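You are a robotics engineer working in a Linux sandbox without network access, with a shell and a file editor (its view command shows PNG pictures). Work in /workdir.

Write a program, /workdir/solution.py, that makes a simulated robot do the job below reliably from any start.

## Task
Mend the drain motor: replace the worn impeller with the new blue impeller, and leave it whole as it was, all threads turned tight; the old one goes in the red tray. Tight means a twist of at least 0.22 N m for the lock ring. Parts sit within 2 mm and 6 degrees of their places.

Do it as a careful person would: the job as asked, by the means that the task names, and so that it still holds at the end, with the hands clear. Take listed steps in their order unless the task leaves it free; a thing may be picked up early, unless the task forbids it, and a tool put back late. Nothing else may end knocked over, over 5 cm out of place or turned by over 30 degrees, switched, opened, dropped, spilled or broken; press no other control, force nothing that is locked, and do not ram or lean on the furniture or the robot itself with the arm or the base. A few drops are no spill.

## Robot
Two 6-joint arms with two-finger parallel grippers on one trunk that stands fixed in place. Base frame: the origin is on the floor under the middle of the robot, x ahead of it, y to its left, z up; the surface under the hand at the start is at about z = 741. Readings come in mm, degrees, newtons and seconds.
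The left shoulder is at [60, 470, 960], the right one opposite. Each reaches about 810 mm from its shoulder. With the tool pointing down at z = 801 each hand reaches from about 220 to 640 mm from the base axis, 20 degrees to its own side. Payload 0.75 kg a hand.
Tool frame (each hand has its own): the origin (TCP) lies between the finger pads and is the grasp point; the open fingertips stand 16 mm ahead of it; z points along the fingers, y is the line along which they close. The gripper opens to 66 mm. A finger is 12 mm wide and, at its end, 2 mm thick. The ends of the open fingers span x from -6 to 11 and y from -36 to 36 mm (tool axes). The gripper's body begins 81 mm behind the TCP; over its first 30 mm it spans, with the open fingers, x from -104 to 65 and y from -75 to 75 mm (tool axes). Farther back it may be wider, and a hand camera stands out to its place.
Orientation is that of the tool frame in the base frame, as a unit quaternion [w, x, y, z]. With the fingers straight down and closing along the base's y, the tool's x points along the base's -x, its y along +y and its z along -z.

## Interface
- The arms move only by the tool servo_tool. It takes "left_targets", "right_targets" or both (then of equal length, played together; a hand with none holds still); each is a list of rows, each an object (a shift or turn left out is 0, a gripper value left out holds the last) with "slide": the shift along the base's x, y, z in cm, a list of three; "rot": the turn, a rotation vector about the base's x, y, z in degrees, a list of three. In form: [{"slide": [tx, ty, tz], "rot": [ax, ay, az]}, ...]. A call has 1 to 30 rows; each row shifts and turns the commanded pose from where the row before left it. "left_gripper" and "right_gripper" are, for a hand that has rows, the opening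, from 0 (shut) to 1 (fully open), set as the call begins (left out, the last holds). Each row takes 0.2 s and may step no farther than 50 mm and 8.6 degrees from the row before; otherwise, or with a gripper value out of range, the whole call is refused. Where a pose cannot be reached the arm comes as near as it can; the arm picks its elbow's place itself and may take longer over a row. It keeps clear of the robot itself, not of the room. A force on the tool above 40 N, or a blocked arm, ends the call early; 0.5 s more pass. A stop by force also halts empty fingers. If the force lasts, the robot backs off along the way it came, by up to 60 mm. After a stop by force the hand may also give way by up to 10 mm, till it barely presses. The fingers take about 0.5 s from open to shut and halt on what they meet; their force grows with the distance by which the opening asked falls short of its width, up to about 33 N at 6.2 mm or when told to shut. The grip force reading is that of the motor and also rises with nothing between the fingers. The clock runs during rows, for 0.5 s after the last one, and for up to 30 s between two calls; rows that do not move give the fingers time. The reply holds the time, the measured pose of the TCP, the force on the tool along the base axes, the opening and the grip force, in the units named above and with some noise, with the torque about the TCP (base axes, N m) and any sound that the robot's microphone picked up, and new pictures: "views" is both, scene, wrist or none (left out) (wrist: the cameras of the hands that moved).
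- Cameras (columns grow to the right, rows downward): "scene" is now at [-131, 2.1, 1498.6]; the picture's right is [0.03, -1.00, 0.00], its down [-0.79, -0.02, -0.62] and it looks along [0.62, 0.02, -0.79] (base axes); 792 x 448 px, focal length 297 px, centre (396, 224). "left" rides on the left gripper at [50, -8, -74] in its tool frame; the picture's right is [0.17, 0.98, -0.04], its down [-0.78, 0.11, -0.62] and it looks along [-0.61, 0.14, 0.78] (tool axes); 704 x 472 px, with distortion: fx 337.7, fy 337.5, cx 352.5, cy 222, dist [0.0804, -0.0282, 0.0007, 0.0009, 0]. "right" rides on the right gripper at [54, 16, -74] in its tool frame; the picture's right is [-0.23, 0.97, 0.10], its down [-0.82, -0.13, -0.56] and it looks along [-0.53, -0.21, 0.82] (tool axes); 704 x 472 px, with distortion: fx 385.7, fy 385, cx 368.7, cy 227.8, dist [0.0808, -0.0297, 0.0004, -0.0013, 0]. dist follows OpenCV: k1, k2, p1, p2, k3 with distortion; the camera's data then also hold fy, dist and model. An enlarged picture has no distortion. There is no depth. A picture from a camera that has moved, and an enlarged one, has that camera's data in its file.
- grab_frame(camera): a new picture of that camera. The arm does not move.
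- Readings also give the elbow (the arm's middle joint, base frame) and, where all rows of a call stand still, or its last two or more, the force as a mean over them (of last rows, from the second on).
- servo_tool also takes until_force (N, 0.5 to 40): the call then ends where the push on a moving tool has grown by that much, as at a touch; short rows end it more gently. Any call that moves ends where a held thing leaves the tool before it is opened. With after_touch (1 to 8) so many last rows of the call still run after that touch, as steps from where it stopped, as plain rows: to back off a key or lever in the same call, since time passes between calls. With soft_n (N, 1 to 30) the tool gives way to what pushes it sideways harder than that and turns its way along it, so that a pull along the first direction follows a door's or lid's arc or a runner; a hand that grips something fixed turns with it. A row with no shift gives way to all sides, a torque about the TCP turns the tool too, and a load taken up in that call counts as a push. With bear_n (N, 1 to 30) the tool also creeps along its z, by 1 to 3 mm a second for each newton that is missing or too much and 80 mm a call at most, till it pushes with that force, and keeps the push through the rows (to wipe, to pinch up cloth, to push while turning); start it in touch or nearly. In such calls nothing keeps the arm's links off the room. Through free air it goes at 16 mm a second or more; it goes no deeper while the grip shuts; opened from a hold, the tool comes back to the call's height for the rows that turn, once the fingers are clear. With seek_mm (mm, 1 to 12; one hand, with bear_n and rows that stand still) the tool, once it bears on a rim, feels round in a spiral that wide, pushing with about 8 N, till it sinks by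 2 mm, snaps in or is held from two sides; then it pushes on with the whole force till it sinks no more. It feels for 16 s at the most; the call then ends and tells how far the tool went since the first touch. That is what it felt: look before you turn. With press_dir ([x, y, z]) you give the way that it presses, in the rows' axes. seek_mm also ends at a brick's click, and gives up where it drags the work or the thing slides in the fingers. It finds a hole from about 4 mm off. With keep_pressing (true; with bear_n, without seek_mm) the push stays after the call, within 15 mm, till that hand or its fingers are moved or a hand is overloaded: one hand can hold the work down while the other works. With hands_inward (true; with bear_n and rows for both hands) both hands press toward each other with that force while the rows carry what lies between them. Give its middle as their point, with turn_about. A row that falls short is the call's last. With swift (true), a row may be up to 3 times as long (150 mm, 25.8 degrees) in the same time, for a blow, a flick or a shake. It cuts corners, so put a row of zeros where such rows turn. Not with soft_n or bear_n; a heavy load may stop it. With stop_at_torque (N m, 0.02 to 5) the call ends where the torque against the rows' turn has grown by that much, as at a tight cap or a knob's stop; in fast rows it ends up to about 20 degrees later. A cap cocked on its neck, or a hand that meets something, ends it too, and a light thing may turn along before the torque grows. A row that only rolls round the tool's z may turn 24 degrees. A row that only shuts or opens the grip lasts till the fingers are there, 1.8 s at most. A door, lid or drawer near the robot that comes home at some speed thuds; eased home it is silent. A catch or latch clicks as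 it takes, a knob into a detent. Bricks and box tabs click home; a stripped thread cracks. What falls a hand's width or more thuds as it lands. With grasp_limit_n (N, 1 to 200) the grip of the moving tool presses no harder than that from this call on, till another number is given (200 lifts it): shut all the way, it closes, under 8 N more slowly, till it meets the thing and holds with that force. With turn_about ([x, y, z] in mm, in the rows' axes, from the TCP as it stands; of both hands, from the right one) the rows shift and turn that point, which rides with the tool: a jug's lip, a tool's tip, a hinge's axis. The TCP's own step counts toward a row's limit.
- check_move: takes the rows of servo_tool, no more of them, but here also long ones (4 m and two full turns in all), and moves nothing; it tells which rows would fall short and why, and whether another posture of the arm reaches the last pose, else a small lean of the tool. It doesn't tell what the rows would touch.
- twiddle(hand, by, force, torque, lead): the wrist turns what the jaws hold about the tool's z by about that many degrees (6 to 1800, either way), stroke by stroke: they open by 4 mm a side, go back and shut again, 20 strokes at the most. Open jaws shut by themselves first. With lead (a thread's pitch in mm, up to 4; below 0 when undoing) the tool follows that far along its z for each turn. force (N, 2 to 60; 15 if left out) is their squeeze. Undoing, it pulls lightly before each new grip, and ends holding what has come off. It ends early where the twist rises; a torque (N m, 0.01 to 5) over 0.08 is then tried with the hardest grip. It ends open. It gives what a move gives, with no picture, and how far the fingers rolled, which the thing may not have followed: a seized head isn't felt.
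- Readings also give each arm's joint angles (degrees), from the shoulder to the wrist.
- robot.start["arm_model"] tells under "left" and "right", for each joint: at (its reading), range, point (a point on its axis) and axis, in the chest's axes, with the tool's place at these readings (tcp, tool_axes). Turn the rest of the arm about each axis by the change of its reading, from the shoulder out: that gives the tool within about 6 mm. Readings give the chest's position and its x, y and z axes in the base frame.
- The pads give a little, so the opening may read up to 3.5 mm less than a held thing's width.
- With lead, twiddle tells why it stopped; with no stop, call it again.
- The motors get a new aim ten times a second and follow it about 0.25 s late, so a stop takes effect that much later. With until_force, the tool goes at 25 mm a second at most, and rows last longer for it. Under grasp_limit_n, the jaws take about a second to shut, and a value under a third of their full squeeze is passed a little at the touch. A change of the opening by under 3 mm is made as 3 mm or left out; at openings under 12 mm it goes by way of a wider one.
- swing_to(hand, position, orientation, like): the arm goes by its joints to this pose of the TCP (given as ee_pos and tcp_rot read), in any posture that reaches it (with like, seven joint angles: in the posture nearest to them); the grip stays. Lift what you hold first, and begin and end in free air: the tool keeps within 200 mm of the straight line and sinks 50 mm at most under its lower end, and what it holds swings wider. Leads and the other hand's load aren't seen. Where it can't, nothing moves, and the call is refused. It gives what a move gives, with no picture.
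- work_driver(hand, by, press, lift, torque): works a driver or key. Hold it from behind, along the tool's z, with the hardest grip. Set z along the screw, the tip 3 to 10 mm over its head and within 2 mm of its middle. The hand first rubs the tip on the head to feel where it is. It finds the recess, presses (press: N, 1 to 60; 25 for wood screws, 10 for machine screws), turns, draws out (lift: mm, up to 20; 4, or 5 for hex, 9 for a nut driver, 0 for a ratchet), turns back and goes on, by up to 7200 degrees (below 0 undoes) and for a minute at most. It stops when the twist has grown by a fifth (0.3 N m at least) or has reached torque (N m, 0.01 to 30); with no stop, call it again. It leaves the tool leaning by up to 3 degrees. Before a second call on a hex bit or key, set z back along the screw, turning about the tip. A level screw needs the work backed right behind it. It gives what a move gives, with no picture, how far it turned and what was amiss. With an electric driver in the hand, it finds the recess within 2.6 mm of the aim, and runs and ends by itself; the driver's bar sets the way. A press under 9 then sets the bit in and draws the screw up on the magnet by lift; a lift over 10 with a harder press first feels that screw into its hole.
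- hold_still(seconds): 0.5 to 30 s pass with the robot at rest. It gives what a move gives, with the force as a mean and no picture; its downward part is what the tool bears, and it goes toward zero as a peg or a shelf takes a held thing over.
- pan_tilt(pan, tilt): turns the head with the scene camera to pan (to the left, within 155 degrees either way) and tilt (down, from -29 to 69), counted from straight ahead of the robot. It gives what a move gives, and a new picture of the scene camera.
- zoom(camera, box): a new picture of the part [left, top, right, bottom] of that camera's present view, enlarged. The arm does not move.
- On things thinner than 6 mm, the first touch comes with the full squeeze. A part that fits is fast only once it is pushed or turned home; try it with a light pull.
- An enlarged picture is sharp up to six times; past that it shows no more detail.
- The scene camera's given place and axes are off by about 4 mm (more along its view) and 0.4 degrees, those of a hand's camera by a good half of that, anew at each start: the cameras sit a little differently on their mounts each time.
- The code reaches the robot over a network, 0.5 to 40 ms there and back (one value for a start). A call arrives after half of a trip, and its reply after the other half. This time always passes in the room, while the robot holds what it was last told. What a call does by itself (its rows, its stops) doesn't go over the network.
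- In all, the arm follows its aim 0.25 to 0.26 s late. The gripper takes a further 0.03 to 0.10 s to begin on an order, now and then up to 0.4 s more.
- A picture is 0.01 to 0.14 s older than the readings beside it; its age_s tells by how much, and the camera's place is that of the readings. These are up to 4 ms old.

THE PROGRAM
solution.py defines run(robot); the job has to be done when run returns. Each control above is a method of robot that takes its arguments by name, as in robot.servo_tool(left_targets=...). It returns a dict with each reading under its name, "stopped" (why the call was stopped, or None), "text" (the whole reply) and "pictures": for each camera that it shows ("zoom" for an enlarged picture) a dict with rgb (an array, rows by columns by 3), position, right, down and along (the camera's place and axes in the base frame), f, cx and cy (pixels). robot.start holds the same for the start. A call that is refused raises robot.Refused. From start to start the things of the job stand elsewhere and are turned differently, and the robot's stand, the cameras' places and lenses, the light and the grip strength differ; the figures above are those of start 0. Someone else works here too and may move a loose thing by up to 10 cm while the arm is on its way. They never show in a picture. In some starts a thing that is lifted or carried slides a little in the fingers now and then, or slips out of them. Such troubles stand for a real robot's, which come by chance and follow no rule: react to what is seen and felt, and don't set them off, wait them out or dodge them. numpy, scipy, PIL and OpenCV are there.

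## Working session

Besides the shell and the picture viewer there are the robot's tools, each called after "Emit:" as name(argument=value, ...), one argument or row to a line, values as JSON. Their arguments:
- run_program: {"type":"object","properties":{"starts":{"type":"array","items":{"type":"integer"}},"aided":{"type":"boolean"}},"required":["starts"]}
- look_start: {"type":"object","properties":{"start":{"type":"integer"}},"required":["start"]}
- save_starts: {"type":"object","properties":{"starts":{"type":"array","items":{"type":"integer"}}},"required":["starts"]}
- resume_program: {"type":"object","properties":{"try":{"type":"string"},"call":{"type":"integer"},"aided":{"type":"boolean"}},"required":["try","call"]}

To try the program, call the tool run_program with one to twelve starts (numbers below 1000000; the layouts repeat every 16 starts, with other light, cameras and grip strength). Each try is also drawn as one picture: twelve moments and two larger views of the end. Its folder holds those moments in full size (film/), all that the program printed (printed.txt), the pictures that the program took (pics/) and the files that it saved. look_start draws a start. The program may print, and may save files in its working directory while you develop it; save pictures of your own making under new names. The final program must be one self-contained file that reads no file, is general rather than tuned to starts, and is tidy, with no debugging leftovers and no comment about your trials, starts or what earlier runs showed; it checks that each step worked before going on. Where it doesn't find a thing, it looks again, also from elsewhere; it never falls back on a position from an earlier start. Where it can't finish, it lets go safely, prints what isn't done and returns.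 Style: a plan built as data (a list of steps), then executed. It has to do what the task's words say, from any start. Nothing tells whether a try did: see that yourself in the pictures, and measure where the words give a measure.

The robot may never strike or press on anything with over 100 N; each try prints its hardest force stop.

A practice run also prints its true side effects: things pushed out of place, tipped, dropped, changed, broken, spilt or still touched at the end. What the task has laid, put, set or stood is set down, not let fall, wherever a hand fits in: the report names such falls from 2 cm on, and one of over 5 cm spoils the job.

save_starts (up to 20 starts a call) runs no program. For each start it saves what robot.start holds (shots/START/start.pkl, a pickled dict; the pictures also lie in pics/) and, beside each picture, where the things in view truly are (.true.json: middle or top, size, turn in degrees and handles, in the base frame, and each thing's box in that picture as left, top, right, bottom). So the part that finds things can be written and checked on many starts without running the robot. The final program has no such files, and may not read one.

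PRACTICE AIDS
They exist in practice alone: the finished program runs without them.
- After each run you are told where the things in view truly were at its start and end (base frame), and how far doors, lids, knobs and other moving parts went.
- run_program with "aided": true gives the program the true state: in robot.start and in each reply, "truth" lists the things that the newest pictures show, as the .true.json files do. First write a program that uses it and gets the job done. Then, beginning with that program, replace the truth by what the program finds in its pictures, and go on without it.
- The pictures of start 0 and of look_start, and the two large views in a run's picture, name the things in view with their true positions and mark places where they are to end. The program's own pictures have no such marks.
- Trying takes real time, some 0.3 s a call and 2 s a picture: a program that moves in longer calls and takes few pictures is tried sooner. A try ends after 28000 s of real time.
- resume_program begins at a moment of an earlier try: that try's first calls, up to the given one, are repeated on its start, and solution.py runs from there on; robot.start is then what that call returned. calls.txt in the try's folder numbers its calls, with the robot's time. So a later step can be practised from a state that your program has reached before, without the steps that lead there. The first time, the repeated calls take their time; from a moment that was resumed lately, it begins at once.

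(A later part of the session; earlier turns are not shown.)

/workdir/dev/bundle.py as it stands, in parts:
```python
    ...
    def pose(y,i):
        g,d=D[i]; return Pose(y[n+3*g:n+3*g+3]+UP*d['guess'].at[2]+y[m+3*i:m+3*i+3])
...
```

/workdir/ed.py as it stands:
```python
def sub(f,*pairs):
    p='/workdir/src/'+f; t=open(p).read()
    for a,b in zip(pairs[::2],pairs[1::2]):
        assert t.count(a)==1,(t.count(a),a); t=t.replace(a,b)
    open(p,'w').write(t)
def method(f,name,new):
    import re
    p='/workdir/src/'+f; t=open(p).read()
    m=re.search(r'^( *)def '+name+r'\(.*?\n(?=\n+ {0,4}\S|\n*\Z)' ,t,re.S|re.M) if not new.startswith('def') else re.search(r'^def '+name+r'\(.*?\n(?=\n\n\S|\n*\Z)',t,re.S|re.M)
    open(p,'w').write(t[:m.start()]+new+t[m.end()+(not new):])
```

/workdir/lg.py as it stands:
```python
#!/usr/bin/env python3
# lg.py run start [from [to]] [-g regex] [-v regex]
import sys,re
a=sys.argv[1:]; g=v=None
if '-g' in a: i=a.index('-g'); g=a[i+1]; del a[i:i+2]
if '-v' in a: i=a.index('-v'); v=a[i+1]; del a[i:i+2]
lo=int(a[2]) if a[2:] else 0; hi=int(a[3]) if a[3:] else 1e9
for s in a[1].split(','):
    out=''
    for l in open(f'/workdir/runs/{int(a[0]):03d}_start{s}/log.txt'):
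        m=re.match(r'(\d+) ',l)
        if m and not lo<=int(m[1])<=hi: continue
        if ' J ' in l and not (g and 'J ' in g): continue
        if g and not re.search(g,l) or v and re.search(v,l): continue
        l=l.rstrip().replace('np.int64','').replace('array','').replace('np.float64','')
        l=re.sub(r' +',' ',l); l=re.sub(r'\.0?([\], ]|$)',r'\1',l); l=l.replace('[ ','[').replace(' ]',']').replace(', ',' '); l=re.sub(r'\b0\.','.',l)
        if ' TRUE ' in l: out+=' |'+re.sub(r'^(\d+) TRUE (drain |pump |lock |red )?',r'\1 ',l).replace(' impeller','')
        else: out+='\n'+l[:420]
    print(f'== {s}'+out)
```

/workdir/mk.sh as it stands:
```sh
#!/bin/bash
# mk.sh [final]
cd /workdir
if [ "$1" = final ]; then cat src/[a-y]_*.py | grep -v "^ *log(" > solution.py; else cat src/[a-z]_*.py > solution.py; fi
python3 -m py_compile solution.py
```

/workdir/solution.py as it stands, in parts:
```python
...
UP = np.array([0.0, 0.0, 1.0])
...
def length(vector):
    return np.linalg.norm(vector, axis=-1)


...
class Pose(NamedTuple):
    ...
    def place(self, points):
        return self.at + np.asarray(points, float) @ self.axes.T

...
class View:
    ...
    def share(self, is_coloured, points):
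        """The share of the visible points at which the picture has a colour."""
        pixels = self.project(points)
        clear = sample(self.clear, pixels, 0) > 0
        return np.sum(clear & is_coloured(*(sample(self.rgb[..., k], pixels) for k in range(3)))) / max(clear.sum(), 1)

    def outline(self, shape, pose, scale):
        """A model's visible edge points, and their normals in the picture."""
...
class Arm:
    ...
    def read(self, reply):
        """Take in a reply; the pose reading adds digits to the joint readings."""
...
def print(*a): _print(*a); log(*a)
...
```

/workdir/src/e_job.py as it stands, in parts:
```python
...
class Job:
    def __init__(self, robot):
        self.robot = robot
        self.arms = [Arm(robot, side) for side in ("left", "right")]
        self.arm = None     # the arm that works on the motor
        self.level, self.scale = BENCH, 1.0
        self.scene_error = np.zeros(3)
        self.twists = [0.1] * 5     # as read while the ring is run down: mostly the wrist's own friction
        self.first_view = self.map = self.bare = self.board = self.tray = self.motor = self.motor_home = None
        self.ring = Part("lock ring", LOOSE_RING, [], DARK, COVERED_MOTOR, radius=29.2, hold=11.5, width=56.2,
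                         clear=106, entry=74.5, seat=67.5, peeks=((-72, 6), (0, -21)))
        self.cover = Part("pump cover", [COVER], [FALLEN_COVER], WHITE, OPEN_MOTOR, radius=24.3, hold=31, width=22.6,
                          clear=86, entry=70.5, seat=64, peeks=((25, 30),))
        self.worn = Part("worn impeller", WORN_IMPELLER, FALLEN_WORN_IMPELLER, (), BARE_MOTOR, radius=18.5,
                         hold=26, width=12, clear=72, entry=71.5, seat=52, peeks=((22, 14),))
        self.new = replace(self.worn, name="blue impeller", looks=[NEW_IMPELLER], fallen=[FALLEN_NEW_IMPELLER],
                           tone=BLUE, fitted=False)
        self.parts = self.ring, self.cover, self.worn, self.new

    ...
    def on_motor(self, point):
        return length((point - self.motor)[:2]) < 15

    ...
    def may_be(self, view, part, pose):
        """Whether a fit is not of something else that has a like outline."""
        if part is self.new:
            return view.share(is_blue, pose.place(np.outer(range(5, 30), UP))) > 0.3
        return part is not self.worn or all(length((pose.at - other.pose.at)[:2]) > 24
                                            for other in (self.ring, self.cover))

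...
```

```bash
cd /workdir && ./lg.py 53 44 380 1150 -g "DROP|RING h|TWIST|Trouble|PECK|HOME|STEP turn|SEATED" | cut -c1-110 | tr '\n' ';'; echo; grep "TRUE lock ring" runs/053_start44/log.txt | awk '$1>380 && $1<1000 {z=$7; t=$9; if (t!=pt) printf "%s:%s%s ", $1, z, t; pt=t}' | cut -c1-1200; echo; ./lg.py 53 41 -g "DROP|TRUE lock|TRUE pump|Trouble|fit" | awk '/DROP/{f=1} f' | head -24 | cut -c1-260
```

```text
== 44;388 DROP lock ring travel engage [380.5 64.4 893.7];390 Trouble in 'put the lock ring back': dropped lock ring;430 Trouble in 'put the lock ring back': the fingers missed the lock ring;457 DROP lock ring pick fetch [365.1 142.2 775.3];459 Trouble in 'put the lock ring back': dropped lock ring;591 PECK (0 0) [-1.4 -.3 -6.7];593 HOME [-.9 -.4 -5.5];598 RING height 69.6;598 STEP turn the lock ring tight;601 RING height 75.6;660 TWIST 292 -.03 .14;666 RING height 75.3;723 TWIST 288 .01 .14;729 RING height 75.6;782 TWIST 292 0 .14;788 RING height 75.6;848 TWIST 288 -.04 .15;854 RING height 75.7;911 TWIST 288 .04 .15;917 RING height 75.8;974 TWIST 292 -.01 .15;980 RING height 75.7;1040 TWIST 292 0 .16;1046 RING height 75.6;1102 TWIST 290 .01 .15;1105 Trouble in 'turn the lock ring tight': the lock ring does not run down tight;1119 STEP turn the lock ring tight;1121 RING height 75.6;
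381:883.0]1 388:879.0]0 389:760.0]172 430:770.0]157 432:757.0]180 457:764.0]179 458:757.0]180 490:876.0]167 491:789.0]168 494:764.0]167 495:762.0]168 497:761.0]171 498:760.0]172 499:757.0]180 515:846.0]170 517:770.0]169 518:769.0]170 520:762.0]169 521:761.0]170 522:760.0]173 524:757.0]180 537:841.0]179 538:841.0]180 539:836.0]167 544:762.0]168 546:761.0]170 548:757.0]180 576:882.0]179 579:869.0]180 583:877.0]179 584:847.0]180 676:828.0]179 683:828.0]180 685:828.0]179 692:828.0]180 796:828.0]179 797:828.0]180 825:828.0]179 850:828.0]180 865:828.0]179 875:828.0]180 876:828.0]179 878:828.0]180 900:828.0]179 910:828.0]180 934:828.0]179 940:828.0]180 959:828.0]179 986:829.0]180 

106 DROP lock ring rise travel [329.5 184.5 898.6] |107 cover [318 172 852] -69 29 |107 ring [318 172 844] -65 43
108 Trouble in 'unscrew the lock ring and set it aside': dropped lock ring
121 fit 32 COVERED_MOTOR .30 [318.3 166.8 762.3] d [-9 -16.9 0] tilt [0 -0]
121 fit 33 OPEN_MOTOR .13 [329.9 169 762.4] d [2.5 -14.7 0] tilt [-0 -0]
121 fit 34 COVERED_MOTOR .30 [318.3 166.8 762.3] d [-9 -16.9 0] tilt [0 -0]
121 fit 35 OPEN_MOTOR .13 [329.9 169 762.4] d [2.5 -14.7 0] tilt [-0 -0]
121 fit 36 BARE_MOTOR .10 [341.2 195 762.2] d [13.9 11.3 -.1] tilt [0 -0]
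123 fit 37 COVERED_MOTOR .26 [318.9 167.9 762.2] d [2.9 7.9 -.1] tilt [0 -0]
123 fit 38 OPEN_MOTOR .13 [314.3 175.9 762.5] d [-1.7 15.9 .2] tilt [0 0]
123 fit 39 COVERED_MOTOR .26 [318.9 167.9 762.2] d [2.9 7.9 -.1] tilt [0 -0]
123 fit 40 OPEN_MOTOR .13 [314.3 175.9 762.5] d [-1.7 15.9 .2] tilt [0 0]
123 fit 41 BARE_MOTOR .13 [322.2 148.6 762.2] d [6.2 -11.4 -.1] tilt [0 0]
127 fit 42 COVERED_MOTOR .07 [414.3 -41.3 762.4] d [-9.7 -21.3 .1] tilt [0 -0]
127 fit 43 OPEN_MOTOR .14 [451.2 -9.7 762.2] d [27.2 10.3 -.1] tilt [-0 0]
127 fit 44 COVERED_MOTOR .07 [414.3 -41.3 762.4] d [-9.7 -21.3 .1] tilt [0 -0]
127 fit 45 OPEN_MOTOR .14 [451.2 -9.7 762.2] d [27.2 10.3 -.1] tilt [-0 0]
127 fit 46 BARE_MOTOR .11 [391.7 -40.5 762.2] d [-32.3 -20.5 -.1] tilt [0 0]
131 fit 47 COVERED_MOTOR .06 [510.6 153.5 762.3] d [34.6 -2.5 0] tilt [0 0]
131 fit 48 OPEN_MOTOR .07 [501.4 173.3 762.4] d [25.4 17.3 .1] tilt [0 -0]
131 fit 49 COVERED_MOTOR .06 [510.6 153.5 762.3] d [34.6 -2.5 0] tilt [0 0]
131 fit 50 OPEN_MOTOR .07 [501.4 173.3 762.4] d [25.4 17.3 .1] tilt [0 -0]
131 fit 51 BARE_MOTOR .06 [502 173.4 762.2] d [26 17.4 -.1] tilt [-0 0]
136 fit 52 LOOSE_RING .29 [329.3 158.3 823] d [2 -25.4 -4.9] tilt [-13.9 -26]
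136 fit 53 LOOSE_RING .15 [320 176.6 838.1] d [-7.4 -7.1 10.2] tilt [-2.7 -4.4]
```

```bash
cd /workdir && ./lg.py 53 32 -g "DROP|TRUE lock|TRUE pump|Trouble|fit" | awk '/DROP lock/{f=1} f' | head -30 | cut -c1-330; ./lg.py 53 38 -g "DROP|TRUE worn|TRUE blue|Trouble|WORN|APPR" | awk '/DROP worn/{f=1} f' | head -34 | cut -c1-150 | sed 's/_IMPELLER//; s/ d \[[^]]*\]//'
```

```text
410 DROP lock ring travel engage [388.8 96.1 869.7] |411 cover [570 67 769] -134 10 |411 ring [597 -88 773] 101 73 |412 cover [583 52 761] -155 0 |412 ring [544 -77 754] 24 168
412 Trouble in 'put the lock ring back': dropped lock ring
425 fit 76 COVERED_MOTOR .13 [379 113.5 747.3] d [-9.9 16.1 .2] tilt [-0 -0]
425 fit 77 OPEN_MOTOR .56 [387.8 98.7 747] d [-1.1 1.3 -.1] tilt [0 0]
425 fit 78 COVERED_MOTOR .15 [378.9 113.6 747.2] d [-8.9 14.8 .1] tilt [0 0]
425 fit 79 OPEN_MOTOR .56 [387.8 98.7 747.1] d [-0 0 -0] tilt [0 0]
425 fit 80 BARE_MOTOR .37 [387.7 98.8 747.2] d [-.1 .1 .1] tilt [-0 -0]
428 fit 81 LOOSE_RING .18 [378.7 103.8 813.8] d [-10.1 6.4 .9] tilt [-21.4 18.6]
428 fit 82 LOOSE_RING .35 [388.7 98.1 823.5] d [-.2 .7 10.6] tilt [-21.4 -26]
428 fit 83 LOOSE_RING .18 [378.7 103.8 813.8] d [-10.1 6.4 .9] tilt [-21.4 18.6]
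428 fit 84 LOOSE_RING .35 [388.7 98.1 823.5] d [-.2 .7 10.6] tilt [-21.4 -26]
430 fit 85 LOOSE_RING .12 [384.7 101.1 820.2] d [-4 3 -3.3] tilt [-3.9 10.9]
430 fit 86 LOOSE_RING .31 [389.6 98.1 820.5] d [1 -.1 -3] tilt [-22.2 -39.4]
432 fit 87 COVERED_MOTOR .13 [392.7 98 747.1] d [4.9 -.7 -0] tilt [0 -0]
432 Trouble in 'put the lock ring back': the motor is not seen where it should be
446 fit 88 COVERED_MOTOR .13 [384.7 102.7 747.1] d [-3 4 -.1] tilt [0 0]
446 fit 89 OPEN_MOTOR .62 [387.6 98.7 747.1] d [-.1 -0 -0] tilt [0 0]
446 fit 90 COVERED_MOTOR .13 [384.5 102.8 747.1] d [-3.1 4 -.1] tilt [0 0]
446 fit 91 OPEN_MOTOR .62 [387.6 98.7 747.1] d [0 -0 -0] tilt [0 0]
446 fit 92 BARE_MOTOR .40 [387.6 98.8 747.1] d [-.1 0 -0] tilt [-0 -0]
449 fit 93 LOOSE_RING .17 [378.9 104.1 813.9] d [-8.9 5.3 -6.6] tilt [-20.9 18.2]
449 fit 94 LOOSE_RING .38 [388 98.5 824.5] d [.2 -.2 4] tilt [-21.2 -23.7]
449 fit 95 LOOSE_RING .17 [378.9 104.1 813.9] d [-8.9 5.3 -6.6] tilt [-20.9 18.2]
449 fit 96 LOOSE_RING .38 [388 98.5 824.5] d [.2 -.2 4] tilt [-21.2 -23.7]
451 fit 97 LOOSE_RING .15 [387.7 101.4 813.7] d [-.3 2.9 -10.8] tilt [-29.5 -8.9]
451 fit 98 LOOSE_RING .36 [389.8 98.1 821.2] d [1.8 -.4 -3.3] tilt [-22.4 -38.5]
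453 fit 99 COVERED_MOTOR .12 [396.4 88.6 747.2] d [8.8 -10.1 .1] tilt [0 0]
453 Trouble in 'put the lock ring back': the motor is not seen where it should be
467 fit 100 COVERED_MOTOR .15 [385.3 100 747.3] d [-2.3 1.3 .1] tilt [-0 -0]
467 fit 101 OPEN_MOTOR .60 [388.2 98.8 747.2] d [.6 .1 .1] tilt [0 0]
206 DROP worn impeller travel hover [416.3 62.4 887.7] |207 worn [462 -28 765] -100 113
208 Trouble in 'lay the worn impeller in the red tray': dropped worn impeller
231 fit 59 WORN .20 [445 46.2 815.2] tilt [22.5 -7.4]
231 fit 60 FALLEN_WORN .21 [401.7 82.6 844.7] tilt [-3.7 -.9]
231 fit 61 WORN .20 [445 46.2 815.2] tilt [22.5 -7.4]
240 fit 62 WORN .28 [465.8 55.5 737.9] tilt [19.6 -16.9]
240 fit 63 WORN .13 [469.9 45 738] tilt [.9 -25.3]
240 fit 64 FALLEN_WORN .23 [454.7 80 745] tilt [47.1 7.5]
240 fit 65 FALLEN_WORN .09 [459.7 71.1 761.2] tilt [57 -11.9]
240 fit 66 WORN .28 [465.8 55.5 737.9] tilt [19.6 -16.9]
240 fit 67 WORN .13 [469.9 45 738] tilt [.9 -25.3] |248 blue [486 -78 770] 157 0
249 fit 68 WORN .18 [504.9 -46 756.2] tilt [-.9 -29.3]
249 fit 69 WORN .14 [483.1 -28.2 742.2] tilt [22.4 -19.9]
249 fit 70 FALLEN_WORN .58 [457.5 -11 832.1] tilt [13.3 -124.7]
249 fit 71 FALLEN_WORN .17 [493.5 -66.9 815.3] tilt [-103.3 -74.9]
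249 APPROACH (36 0) 125 -174 [442.9 -12.5 821.7]
254 fit 72 FALLEN_WORN .06 [456.9 -6.4 830.4] tilt [13.2 -121.8]
254 fit 73 FALLEN_WORN .08 [460.4 -10.7 830.4] tilt [3.4 -119.8]
258 Trouble in 'lay the worn impeller in the red tray': the fingers missed the worn impeller
277 fit 79 WORN .13 [437.4 -28.8 818] tilt [23.4 6.2]
277 fit 80 WORN .11 [495.5 -40.3 837.7] tilt [-18.5 -17]
277 fit 81 FALLEN_WORN .46 [462.3 -37.1 863.4] tilt [13.1 -116.2]
277 fit 82 FALLEN_WORN .20 [481.2 -42.2 867.1] tilt [-66.7 -18]
277 APPROACH (36 0) 117 -174 [446.4 -38.9 855.3]
281 fit 83 FALLEN_WORN .11 [454.2 -36.3 865.8] tilt [13.6 -117.9]
281 fit 84 FALLEN_WORN .08 [461.1 -43 860.4] tilt [14.7 -103.2]
285 Trouble in 'lay the worn impeller in the red tray': the fingers missed the worn impeller
304 fit 90 WORN .20 [443.9 -63.3 881.4] tilt [-23.2 -4.5]
304 fit 91 WORN .27 [439 -81.1 845.1] tilt [-20.5 -3.3]
304 fit 92 FALLEN_WORN .12 [456.3 -83.9 860.8] tilt [-37.6 -42]
304 fit 93 FALLEN_WORN .32 [483.3 -51.5 911.4] tilt [13.2 -114.3]
304 fit 94 WORN .20 [443.9 -63.3 881.4] tilt [-23.2 -4.5]
304 fit 95 WORN .27 [439 -81.1 845.1] tilt [-20.5 -3.3]
312 fit 96 WORN .24 [465.7 54.4 736.2] tilt [18.5 -16.4]
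```

```bash
cd /workdir && grep -h "left the tool" runs/0*/printed.txt | cut -c1-60 | sort | uniq -c; cat > /tmp/e10.py <<'E'
from ed import *
method('e_job.py', 'may_be', '''    def may_be(self, view, part, pose):
        """Whether a fit is not of something else that has a like outline."""
        if part is self.new:
            return view.share(is_blue, pose.place(np.outer(range(5, 30), UP))) > 0.3
        if self.on_motor(pose.at):
            return part is not self.ring or self.cover.fitted
        apart = all(length((pose.at - other.pose.at)[:2]) > 24 for other in (self.ring, self.cover) if other.pose)
        return pose.at[2] < self.level + 55 and (apart or part is not self.worn)
''')
E
PYTHONPATH=. python3 /tmp/e10.py; ./mk.sh final; awk 'length>120' solution.py; wc -l solution.py; rm -rf dev/src_v2; cp -r src dev/src_v2; cp solution.py dev/final_v2.py
```

```text
      1 Trouble in 'free the hands and look again': the left arm sto
      1 Trouble in 'lay the worn impeller in the red tray': the left
      3 Trouble in 'lift off the pump cover and set it aside': the l
      1 Trouble in 'push the blue impeller onto the shaft': the righ
      2 Trouble in 'unscrew the lock ring and set it aside': the lef
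1393 solution.py
```

Emit:
run_program(
  starts=[200,201,202,203,204,205,206,207,208,209,210,211],
)

```text
start 200: the program ran to its end; ended at 994 s after 601 calls; force stops 0; side effects: none; picture: runs/054_start200/film.png
truly, at the start (base frame, mm): drain motor middle [398.0, 170.0, 787.0], turned -47.0 degrees; blue impeller middle [538.0, -63.0, 765.0], turned -11.0 degrees; pump cover middle [398.0, 170.0, 832.0], turned -47.0 degrees; lock ring middle [398.0, 170.0, 819.0], turned -47.0 degrees; scrap top [362.0, -70.0, 757.0], turned -178.0 degrees; red tray middle [362.0, -70.0, 764.0], turned -178.0 degrees; drain motor parts board middle [400.0, 90.0, 753.0], turned -96.0 degrees; drain motor leaflet middle [721.0, 5.0, 876.0], turned -97.0 degrees
truly, at the end (base frame, mm): drain motor middle [393.0, 171.0, 787.0], turned -51.0 degrees; blue impeller middle [393.0, 171.0, 817.0], turned 9.0 degrees; pump cover middle [393.0, 171.0, 832.0], turned -50.0 degrees; lock ring middle [393.0, 171.0, 819.0], turned 82.0 degrees; worn impeller middle [362.0, -65.0, 773.0], turned -66.0 degrees; scrap top [362.0, -70.0, 757.0], turned -178.0 degrees; drain motor parts board middle [400.0, 90.0, 753.0], turned -96.0 degrees; red tray middle [362.0, -70.0, 764.0], turned -178.0 degrees
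The drain motor is mended.

start 201: the program ran to its end; ended at 940 s after 558 calls; force stops 0; side effects: none; picture: runs/054_start201/film.png
truly, at the start (base frame, mm): drain motor middle [325.0, 179.0, 796.0], turned -81.0 degrees; blue impeller middle [562.0, -14.0, 773.0], turned 10.0 degrees; pump cover middle [325.0, 179.0, 843.0], turned -81.0 degrees; lock ring middle [325.0, 179.0, 829.0], turned -81.0 degrees; scrap top [447.0, -59.0, 765.0], turned -113.0 degrees; drain motor parts board middle [358.0, 153.0, 761.0], turned -76.0 degrees; red tray middle [447.0, -59.0, 772.0], turned -113.0 degrees; drain motor leaflet middle [669.0, 161.0, 883.0], turned -73.0 degrees
truly, at the end (base frame, mm): drain motor middle [322.0, 181.0, 796.0], turned -83.0 degrees; blue impeller middle [322.0, 180.0, 827.0], turned 11.0 degrees; pump cover middle [322.0, 181.0, 843.0], turned -83.0 degrees; lock ring middle [322.0, 181.0, 829.0], turned -110.0 degrees; worn impeller middle [448.0, -62.0, 781.0], turned -84.0 degrees; scrap top [447.0, -59.0, 765.0], turned -113.0 degrees; drain motor parts board middle [358.0, 153.0, 761.0], turned -76.0 degrees
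The drain motor is mended.

start 202: the program ran to its end; ended at 1128 s after 673 calls; force stops 0; side effects: none; picture: runs/054_start202/film.png
truly, at the start (base frame, mm): drain motor middle [446.0, 67.0, 785.0], turned -96.0 degrees; blue impeller middle [554.0, -214.0, 766.0], turned 103.0 degrees; pump cover middle [446.0, 67.0, 832.0], turned -96.0 degrees; lock ring middle [446.0, 67.0, 818.0], turned -96.0 degrees; scrap top [385.0, -178.0, 753.0], turned 63.0 degrees; red tray middle [385.0, -178.0, 760.0], turned 63.0 degrees; drain motor parts board middle [485.0, -6.0, 749.0], turned -103.0 degrees
truly, at the end (base frame, mm): drain motor middle [437.0, 68.0, 785.0], turned -99.0 degrees; blue impeller middle [437.0, 68.0, 817.0], turned 143.0 degrees; pump cover middle [437.0, 68.0, 832.0], turned -96.0 degrees; lock ring middle [437.0, 68.0, 818.0], turned 2.0 degrees; worn impeller middle [389.0, -177.0, 770.0], turned -114.0 degrees; scrap top [385.0, -177.0, 753.0], turned 63.0 degrees; red tray middle [385.0, -177.0, 760.0], turned 63.0 degrees
The drain motor is mended.

start 203: the program ran to its end; ended at 1069 s after 626 calls; force stops 0; side effects: none; picture: runs/054_start203/film.png
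truly, at the start (base frame, mm): drain motor middle [352.0, 206.0, 801.0], turned -127.0 degrees; blue impeller middle [500.0, -27.0, 782.0], turned -162.0 degrees; pump cover middle [352.0, 206.0, 850.0], turned -127.0 degrees; lock ring middle [352.0, 206.0, 835.0], turned -127.0 degrees; worn impeller middle [352.0, 206.0, 834.0], turned -127.0 degrees; scrap top [369.0, -29.0, 769.0], turned 126.0 degrees; red tray middle [369.0, -29.0, 776.0], turned 126.0 degrees; drain motor parts board middle [393.0, 175.0, 764.0], turned -82.0 degrees; drain motor leaflet middle [699.0, 91.0, 887.0], turned -80.0 degrees
truly, at the end (base frame, mm): drain motor middle [347.0, 207.0, 801.0], turned -125.0 degrees; blue impeller middle [347.0, 207.0, 834.0], turned -124.0 degrees; pump cover middle [346.0, 207.0, 850.0], turned -124.0 degrees; lock ring middle [347.0, 207.0, 835.0], turned -128.0 degrees; worn impeller middle [369.0, -35.0, 786.0], turned -143.0 degrees; scrap top [369.0, -29.0, 769.0], turned 126.0 degrees; drain motor parts board middle [392.0, 175.0, 764.0], turned -82.0 degrees
The drain motor is mended.

start 204: the program ran to its end; ended at 1079 s after 647 calls; force stops 0; side effects: none; picture: runs/054_start204/film.png
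truly, at the start (base frame, mm): drain motor middle [425.0, 3.0, 783.0], turned -89.0 degrees; blue impeller middle [471.0, -171.0, 765.0], turned 171.0 degrees; pump cover middle [425.0, 3.0, 830.0], turned -89.0 degrees; lock ring middle [425.0, 3.0, 816.0], turned -89.0 degrees; scrap top [370.0, -128.0, 753.0], turned -32.0 degrees; red tray middle [370.0, -128.0, 760.0], turned -32.0 degrees; drain motor parts board middle [384.0, 4.0, 748.0], turned -92.0 degrees; drain motor leaflet middle [666.0, -31.0, 871.0], turned -95.0 degrees
truly, at the end (base frame, mm): drain motor middle [423.0, 5.0, 783.0], turned -91.0 degrees; blue impeller middle [423.0, 4.0, 815.0], turned -151.0 degrees; pump cover middle [423.0, 5.0, 830.0], turned -99.0 degrees; lock ring middle [423.0, 5.0, 816.0], turned 78.0 degrees; worn impeller middle [371.0, -124.0, 769.0], turned -76.0 degrees; scrap top [370.0, -128.0, 753.0], turned -32.0 degrees; red tray middle [370.0, -128.0, 760.0], turned -32.0 degrees
The drain motor is mended.

start 205: the program ran to its end; ended at 1076 s after 632 calls; force stops 0; side effects: none; picture: runs/054_start205/film.png
truly, at the start (base frame, mm): drain motor middle [410.0, 37.0, 798.0], turned -118.0 degrees; blue impeller middle [474.0, -167.0, 779.0], turned 167.0 degrees; pump cover middle [410.0, 37.0, 846.0], turned -118.0 degrees; lock ring middle [410.0, 37.0, 832.0], turned -118.0 degrees; scrap top [323.0, -224.0, 766.0], turned 91.0 degrees; drain motor parts board middle [400.0, -14.0, 762.0], turned -99.0 degrees; red tray middle [323.0, -224.0, 773.0], turned 91.0 degrees; drain motor leaflet middle [675.0, -143.0, 884.0], turned -99.0 degrees
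truly, at the end (base frame, mm): drain motor middle [403.0, 41.0, 798.0], turned -122.0 degrees; blue impeller middle [403.0, 41.0, 830.0], turned -155.0 degrees; pump cover middle [404.0, 41.0, 846.0], turned -123.0 degrees; lock ring middle [403.0, 41.0, 832.0], turned -52.0 degrees; worn impeller middle [324.0, -226.0, 783.0], turned -135.0 degrees; scrap top [323.0, -224.0, 766.0], turned 91.0 degrees; red tray middle [323.0, -224.0, 773.0], turned 91.0 degrees
The drain motor is mended.

start 206: the program ran to its end; ended at 877 s after 513 calls; force stops 0; side effects: none; picture: runs/054_start206/film.png
truly, at the start (base frame, mm): drain motor middle [421.0, 207.0, 798.0], turned -105.0 degrees; blue impeller middle [477.0, 131.0, 780.0], turned 140.0 degrees; pump cover middle [421.0, 207.0, 844.0], turned -105.0 degrees; lock ring middle [421.0, 207.0, 830.0], turned -105.0 degrees; scrap top [381.0, 76.0, 768.0], turned 93.0 degrees; red tray middle [381.0, 76.0, 775.0], turned 93.0 degrees; drain motor leaflet middle [613.0, 356.0, 887.0], turned -71.0 degrees; drain motor parts board middle [360.0, 242.0, 764.0], turned -75.0 degrees
truly, at the end (base frame, mm): drain motor middle [417.0, 210.0, 798.0], turned -106.0 degrees; blue impeller middle [417.0, 209.0, 829.0], turned 142.0 degrees; pump cover middle [417.0, 210.0, 844.0], turned -111.0 degrees; lock ring middle [417.0, 210.0, 830.0], turned -106.0 degrees; worn impeller middle [385.0, 77.0, 784.0], turned -119.0 degrees; scrap top [380.0, 77.0, 768.0], turned 93.0 degrees; drain motor parts board middle [359.0, 242.0, 764.0], turned -75.0 degrees; drain motor leaflet middle [613.0, 356.0, 887.0], turned -71.0 degrees; red tray middle [380.0, 77.0, 775.0], turned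 93.0 degrees
The drain motor is mended.

start 207: the program ran to its end; ended at 1132 s after 666 calls; force stops 0; side effects: none; picture: runs/054_start207/film.png
truly, at the start (base frame, mm): drain motor middle [453.0, 111.0, 785.0], turned -118.0 degrees; blue impeller middle [617.0, 104.0, 767.0], turned 61.0 degrees; pump cover middle [453.0, 111.0, 833.0], turned -118.0 degrees; lock ring middle [453.0, 111.0, 819.0], turned -118.0 degrees; scrap top [477.0, -61.0, 754.0], turned 8.0 degrees; red tray middle [477.0, -61.0, 761.0], turned 8.0 degrees; drain motor parts board middle [475.0, 135.0, 749.0], turned -81.0 degrees
truly, at the end (base frame, mm): drain motor middle [450.0, 112.0, 785.0], turned -118.0 degrees; blue impeller middle [450.0, 112.0, 818.0], turned 58.0 degrees; pump cover middle [450.0, 112.0, 833.0], turned -118.0 degrees; lock ring middle [450.0, 112.0, 819.0], turned -110.0 degrees; worn impeller middle [473.0, -70.0, 771.0], turned -166.0 degrees; scrap top [477.0, -61.0, 754.0], turned 8.0 degrees; drain motor parts board middle [475.0, 135.0, 749.0], turned -81.0 degrees
The drain motor is mended.

start 208: the program ran to its end; ended at 1047 s after 646 calls; force stops 0; side effects: none; picture: runs/054_start208/film.png
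truly, at the start (base frame, mm): drain motor middle [390.0, 101.0, 786.0], turned -80.0 degrees; blue impeller middle [516.0, -56.0, 768.0], turned -17.0 degrees; pump cover middle [390.0, 101.0, 833.0], turned -80.0 degrees; lock ring middle [390.0, 101.0, 819.0], turned -80.0 degrees; scrap top [388.0, -94.0, 755.0], turned -19.0 degrees; red tray middle [388.0, -94.0, 762.0], turned -19.0 degrees; drain motor parts board middle [381.0, 61.0, 751.0], turned -93.0 degrees; drain motor leaflet middle [705.0, 67.0, 873.0], turned -92.0 degrees
truly, at the end (base frame, mm): drain motor middle [386.0, 102.0, 786.0], turned -81.0 degrees; blue impeller middle [386.0, 102.0, 818.0], turned 21.0 degrees; pump cover middle [386.0, 102.0, 833.0], turned -100.0 degrees; lock ring middle [386.0, 102.0, 819.0], turned -131.0 degrees; worn impeller middle [391.0, -104.0, 772.0], turned -92.0 degrees; scrap top [388.0, -93.0, 755.0], turned -19.0 degrees; red tray middle [388.0, -93.0, 762.0], turned -19.0 degrees
Trouble in 'lift off the pump cover and set it aside': the left arm stopped in row 8 (left hand): the held thing left the tool; the commanded pose is now the measured one
The drain motor is mended.

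start 209: the program ran to its end; ended at 1120 s after 690 calls; force stops 0; side effects: none; picture: runs/054_start209/film.png
truly, at the start (base frame, mm): drain motor middle [389.0, 30.0, 798.0], turned -96.0 degrees; blue impeller middle [538.0, -71.0, 780.0], turned -11.0 degrees; pump cover middle [389.0, 30.0, 845.0], turned -96.0 degrees; lock ring middle [389.0, 30.0, 831.0], turned -96.0 degrees; scrap top [378.0, -160.0, 768.0], turned -104.0 degrees; red tray middle [378.0, -160.0, 775.0], turned -104.0 degrees; drain motor parts board middle [440.0, 49.0, 763.0], turned -106.0 degrees; drain motor leaflet middle [744.0, 40.0, 886.0], turned -100.0 degrees
truly, at the end (base frame, mm): drain motor middle [382.0, 34.0, 798.0], turned -97.0 degrees; blue impeller middle [382.0, 34.0, 829.0], turned 17.0 degrees; pump cover middle [382.0, 34.0, 845.0], turned -99.0 degrees; lock ring middle [382.0, 34.0, 831.0], turned -84.0 degrees; worn impeller middle [380.0, -151.0, 784.0], turned -108.0 degrees; scrap top [377.0, -158.0, 768.0], turned -104.0 degrees; red tray middle [377.0, -158.0, 775.0], turned -104.0 degrees
The drain motor is mended.

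start 210: the program ran to its end; ended at 959 s after 575 calls; force stops 0; side effects: none; picture: runs/054_start210/film.png
truly, at the start (base frame, mm): drain motor middle [365.0, 91.0, 785.0], turned -53.0 degrees; blue impeller middle [516.0, 51.0, 767.0], turned 129.0 degrees; pump cover middle [365.0, 91.0, 832.0], turned -53.0 degrees; lock ring middle [365.0, 91.0, 818.0], turned -53.0 degrees; worn impeller middle [365.0, 91.0, 817.0], turned -53.0 degrees; scrap top [405.0, -123.0, 754.0], turned 115.0 degrees; red tray middle [405.0, -123.0, 761.0], turned 115.0 degrees; drain motor parts board middle [389.0, 92.0, 750.0], turned -83.0 degrees; drain motor leaflet middle [708.0, 47.0, 873.0], turned -84.0 degrees
truly, at the end (base frame, mm): drain motor middle [358.0, 95.0, 785.0], turned -52.0 degrees; blue impeller middle [358.0, 94.0, 817.0], turned 117.0 degrees; pump cover middle [358.0, 94.0, 832.0], turned -66.0 degrees; lock ring middle [358.0, 95.0, 818.0], turned -106.0 degrees; worn impeller middle [412.0, -118.0, 771.0], turned -74.0 degrees; scrap top [405.0, -123.0, 754.0], turned 114.0 degrees; red tray middle [405.0, -123.0, 761.0], turned 114.0 degrees; drain motor parts board middle [389.0, 92.0, 750.0], turned -83.0 degrees
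The drain motor is mended.

start 211: the program ran to its end; ended at 986 s after 599 calls; force stops 0; side effects: none; picture: runs/054_start211/film.png
truly, at the start (base frame, mm): drain motor middle [429.0, 96.0, 786.0], turned -88.0 degrees; blue impeller middle [542.0, -87.0, 764.0], turned -101.0 degrees; pump cover middle [429.0, 96.0, 834.0], turned -88.0 degrees; lock ring middle [429.0, 96.0, 820.0], turned -88.0 degrees; worn impeller middle [429.0, 96.0, 818.0], turned -88.0 degrees; scrap top [346.0, -164.0, 756.0], turned 89.0 degrees; red tray middle [346.0, -164.0, 763.0], turned 89.0 degrees; drain motor parts board middle [387.0, 29.0, 751.0], turned -91.0 degrees; drain motor leaflet middle [692.0, 108.0, 874.0], turned -87.0 degrees
truly, at the end (base frame, mm): drain motor middle [427.0, 98.0, 786.0], turned -91.0 degrees; blue impeller middle [427.0, 98.0, 818.0], turned -77.0 degrees; pump cover middle [427.0, 97.0, 834.0], turned -92.0 degrees; lock ring middle [427.0, 98.0, 820.0], turned -163.0 degrees; worn impeller middle [350.0, -167.0, 772.0], turned -98.0 degrees; scrap top [346.0, -164.0, 756.0], turned 89.0 degrees; red tray middle [346.0, -164.0, 763.0], turned 89.0 degrees
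The drain motor is mended.
```

```bash
cd /workdir && python3 - <<'E'
import ast,re,collections
t=open('solution.py').read(); tree=ast.parse(t); words=collections.Counter(re.findall(r'\w+',t))
names=set()
for n in ast.walk(tree):
    if isinstance(n,(ast.FunctionDef,ast.ClassDef)): names.add(n.name)
    if isinstance(n,ast.Name) and isinstance(n.ctx,ast.Store): names.add(n.id)
    if isinstance(n,ast.Attribute) and isinstance(n.ctx,ast.Store): names.add(n.attr)
    if isinstance(n,ast.alias): names.add(n.asname or n.name)
    if isinstance(n,ast.arg): names.add(n.arg)
print('used once:',[n for n in names if words[n]<2])
for f in ast.walk(tree):
    if isinstance(f,ast.FunctionDef):
        st={n.id for n in ast.walk(f) if isinstance(n,ast.Name) and isinstance(n.ctx,ast.Store)}|{a.arg for a in f.args.args}
        ld={n.id for n in ast.walk(f) if isinstance(n,ast.Name) and isinstance(n.ctx,ast.Load)}
        if st-ld-{'_','self'}: print(f.name,st-ld-{'_','self'})
E
grep -n -i -E "open\(|pickle|truth|debug|trial|print\(|[^.]log\(" solution.py; python3 - <<'E'
from PIL import Image
im=Image.open('/workdir/runs/054_start208/film.png'); print(im.size); im.thumbnail((1300,1300)); im.save('/workdir/pics/f208.png')
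E
```

```text
used once: ['__matmul__']
edges {'eye'}
1370:        print(f"Trouble in '{words}': {trouble}")
1393:    print("Not done: " + "; ".join(step.words for step in steps) if steps else "The drain motor is mended.")
(1280, 1000)
```

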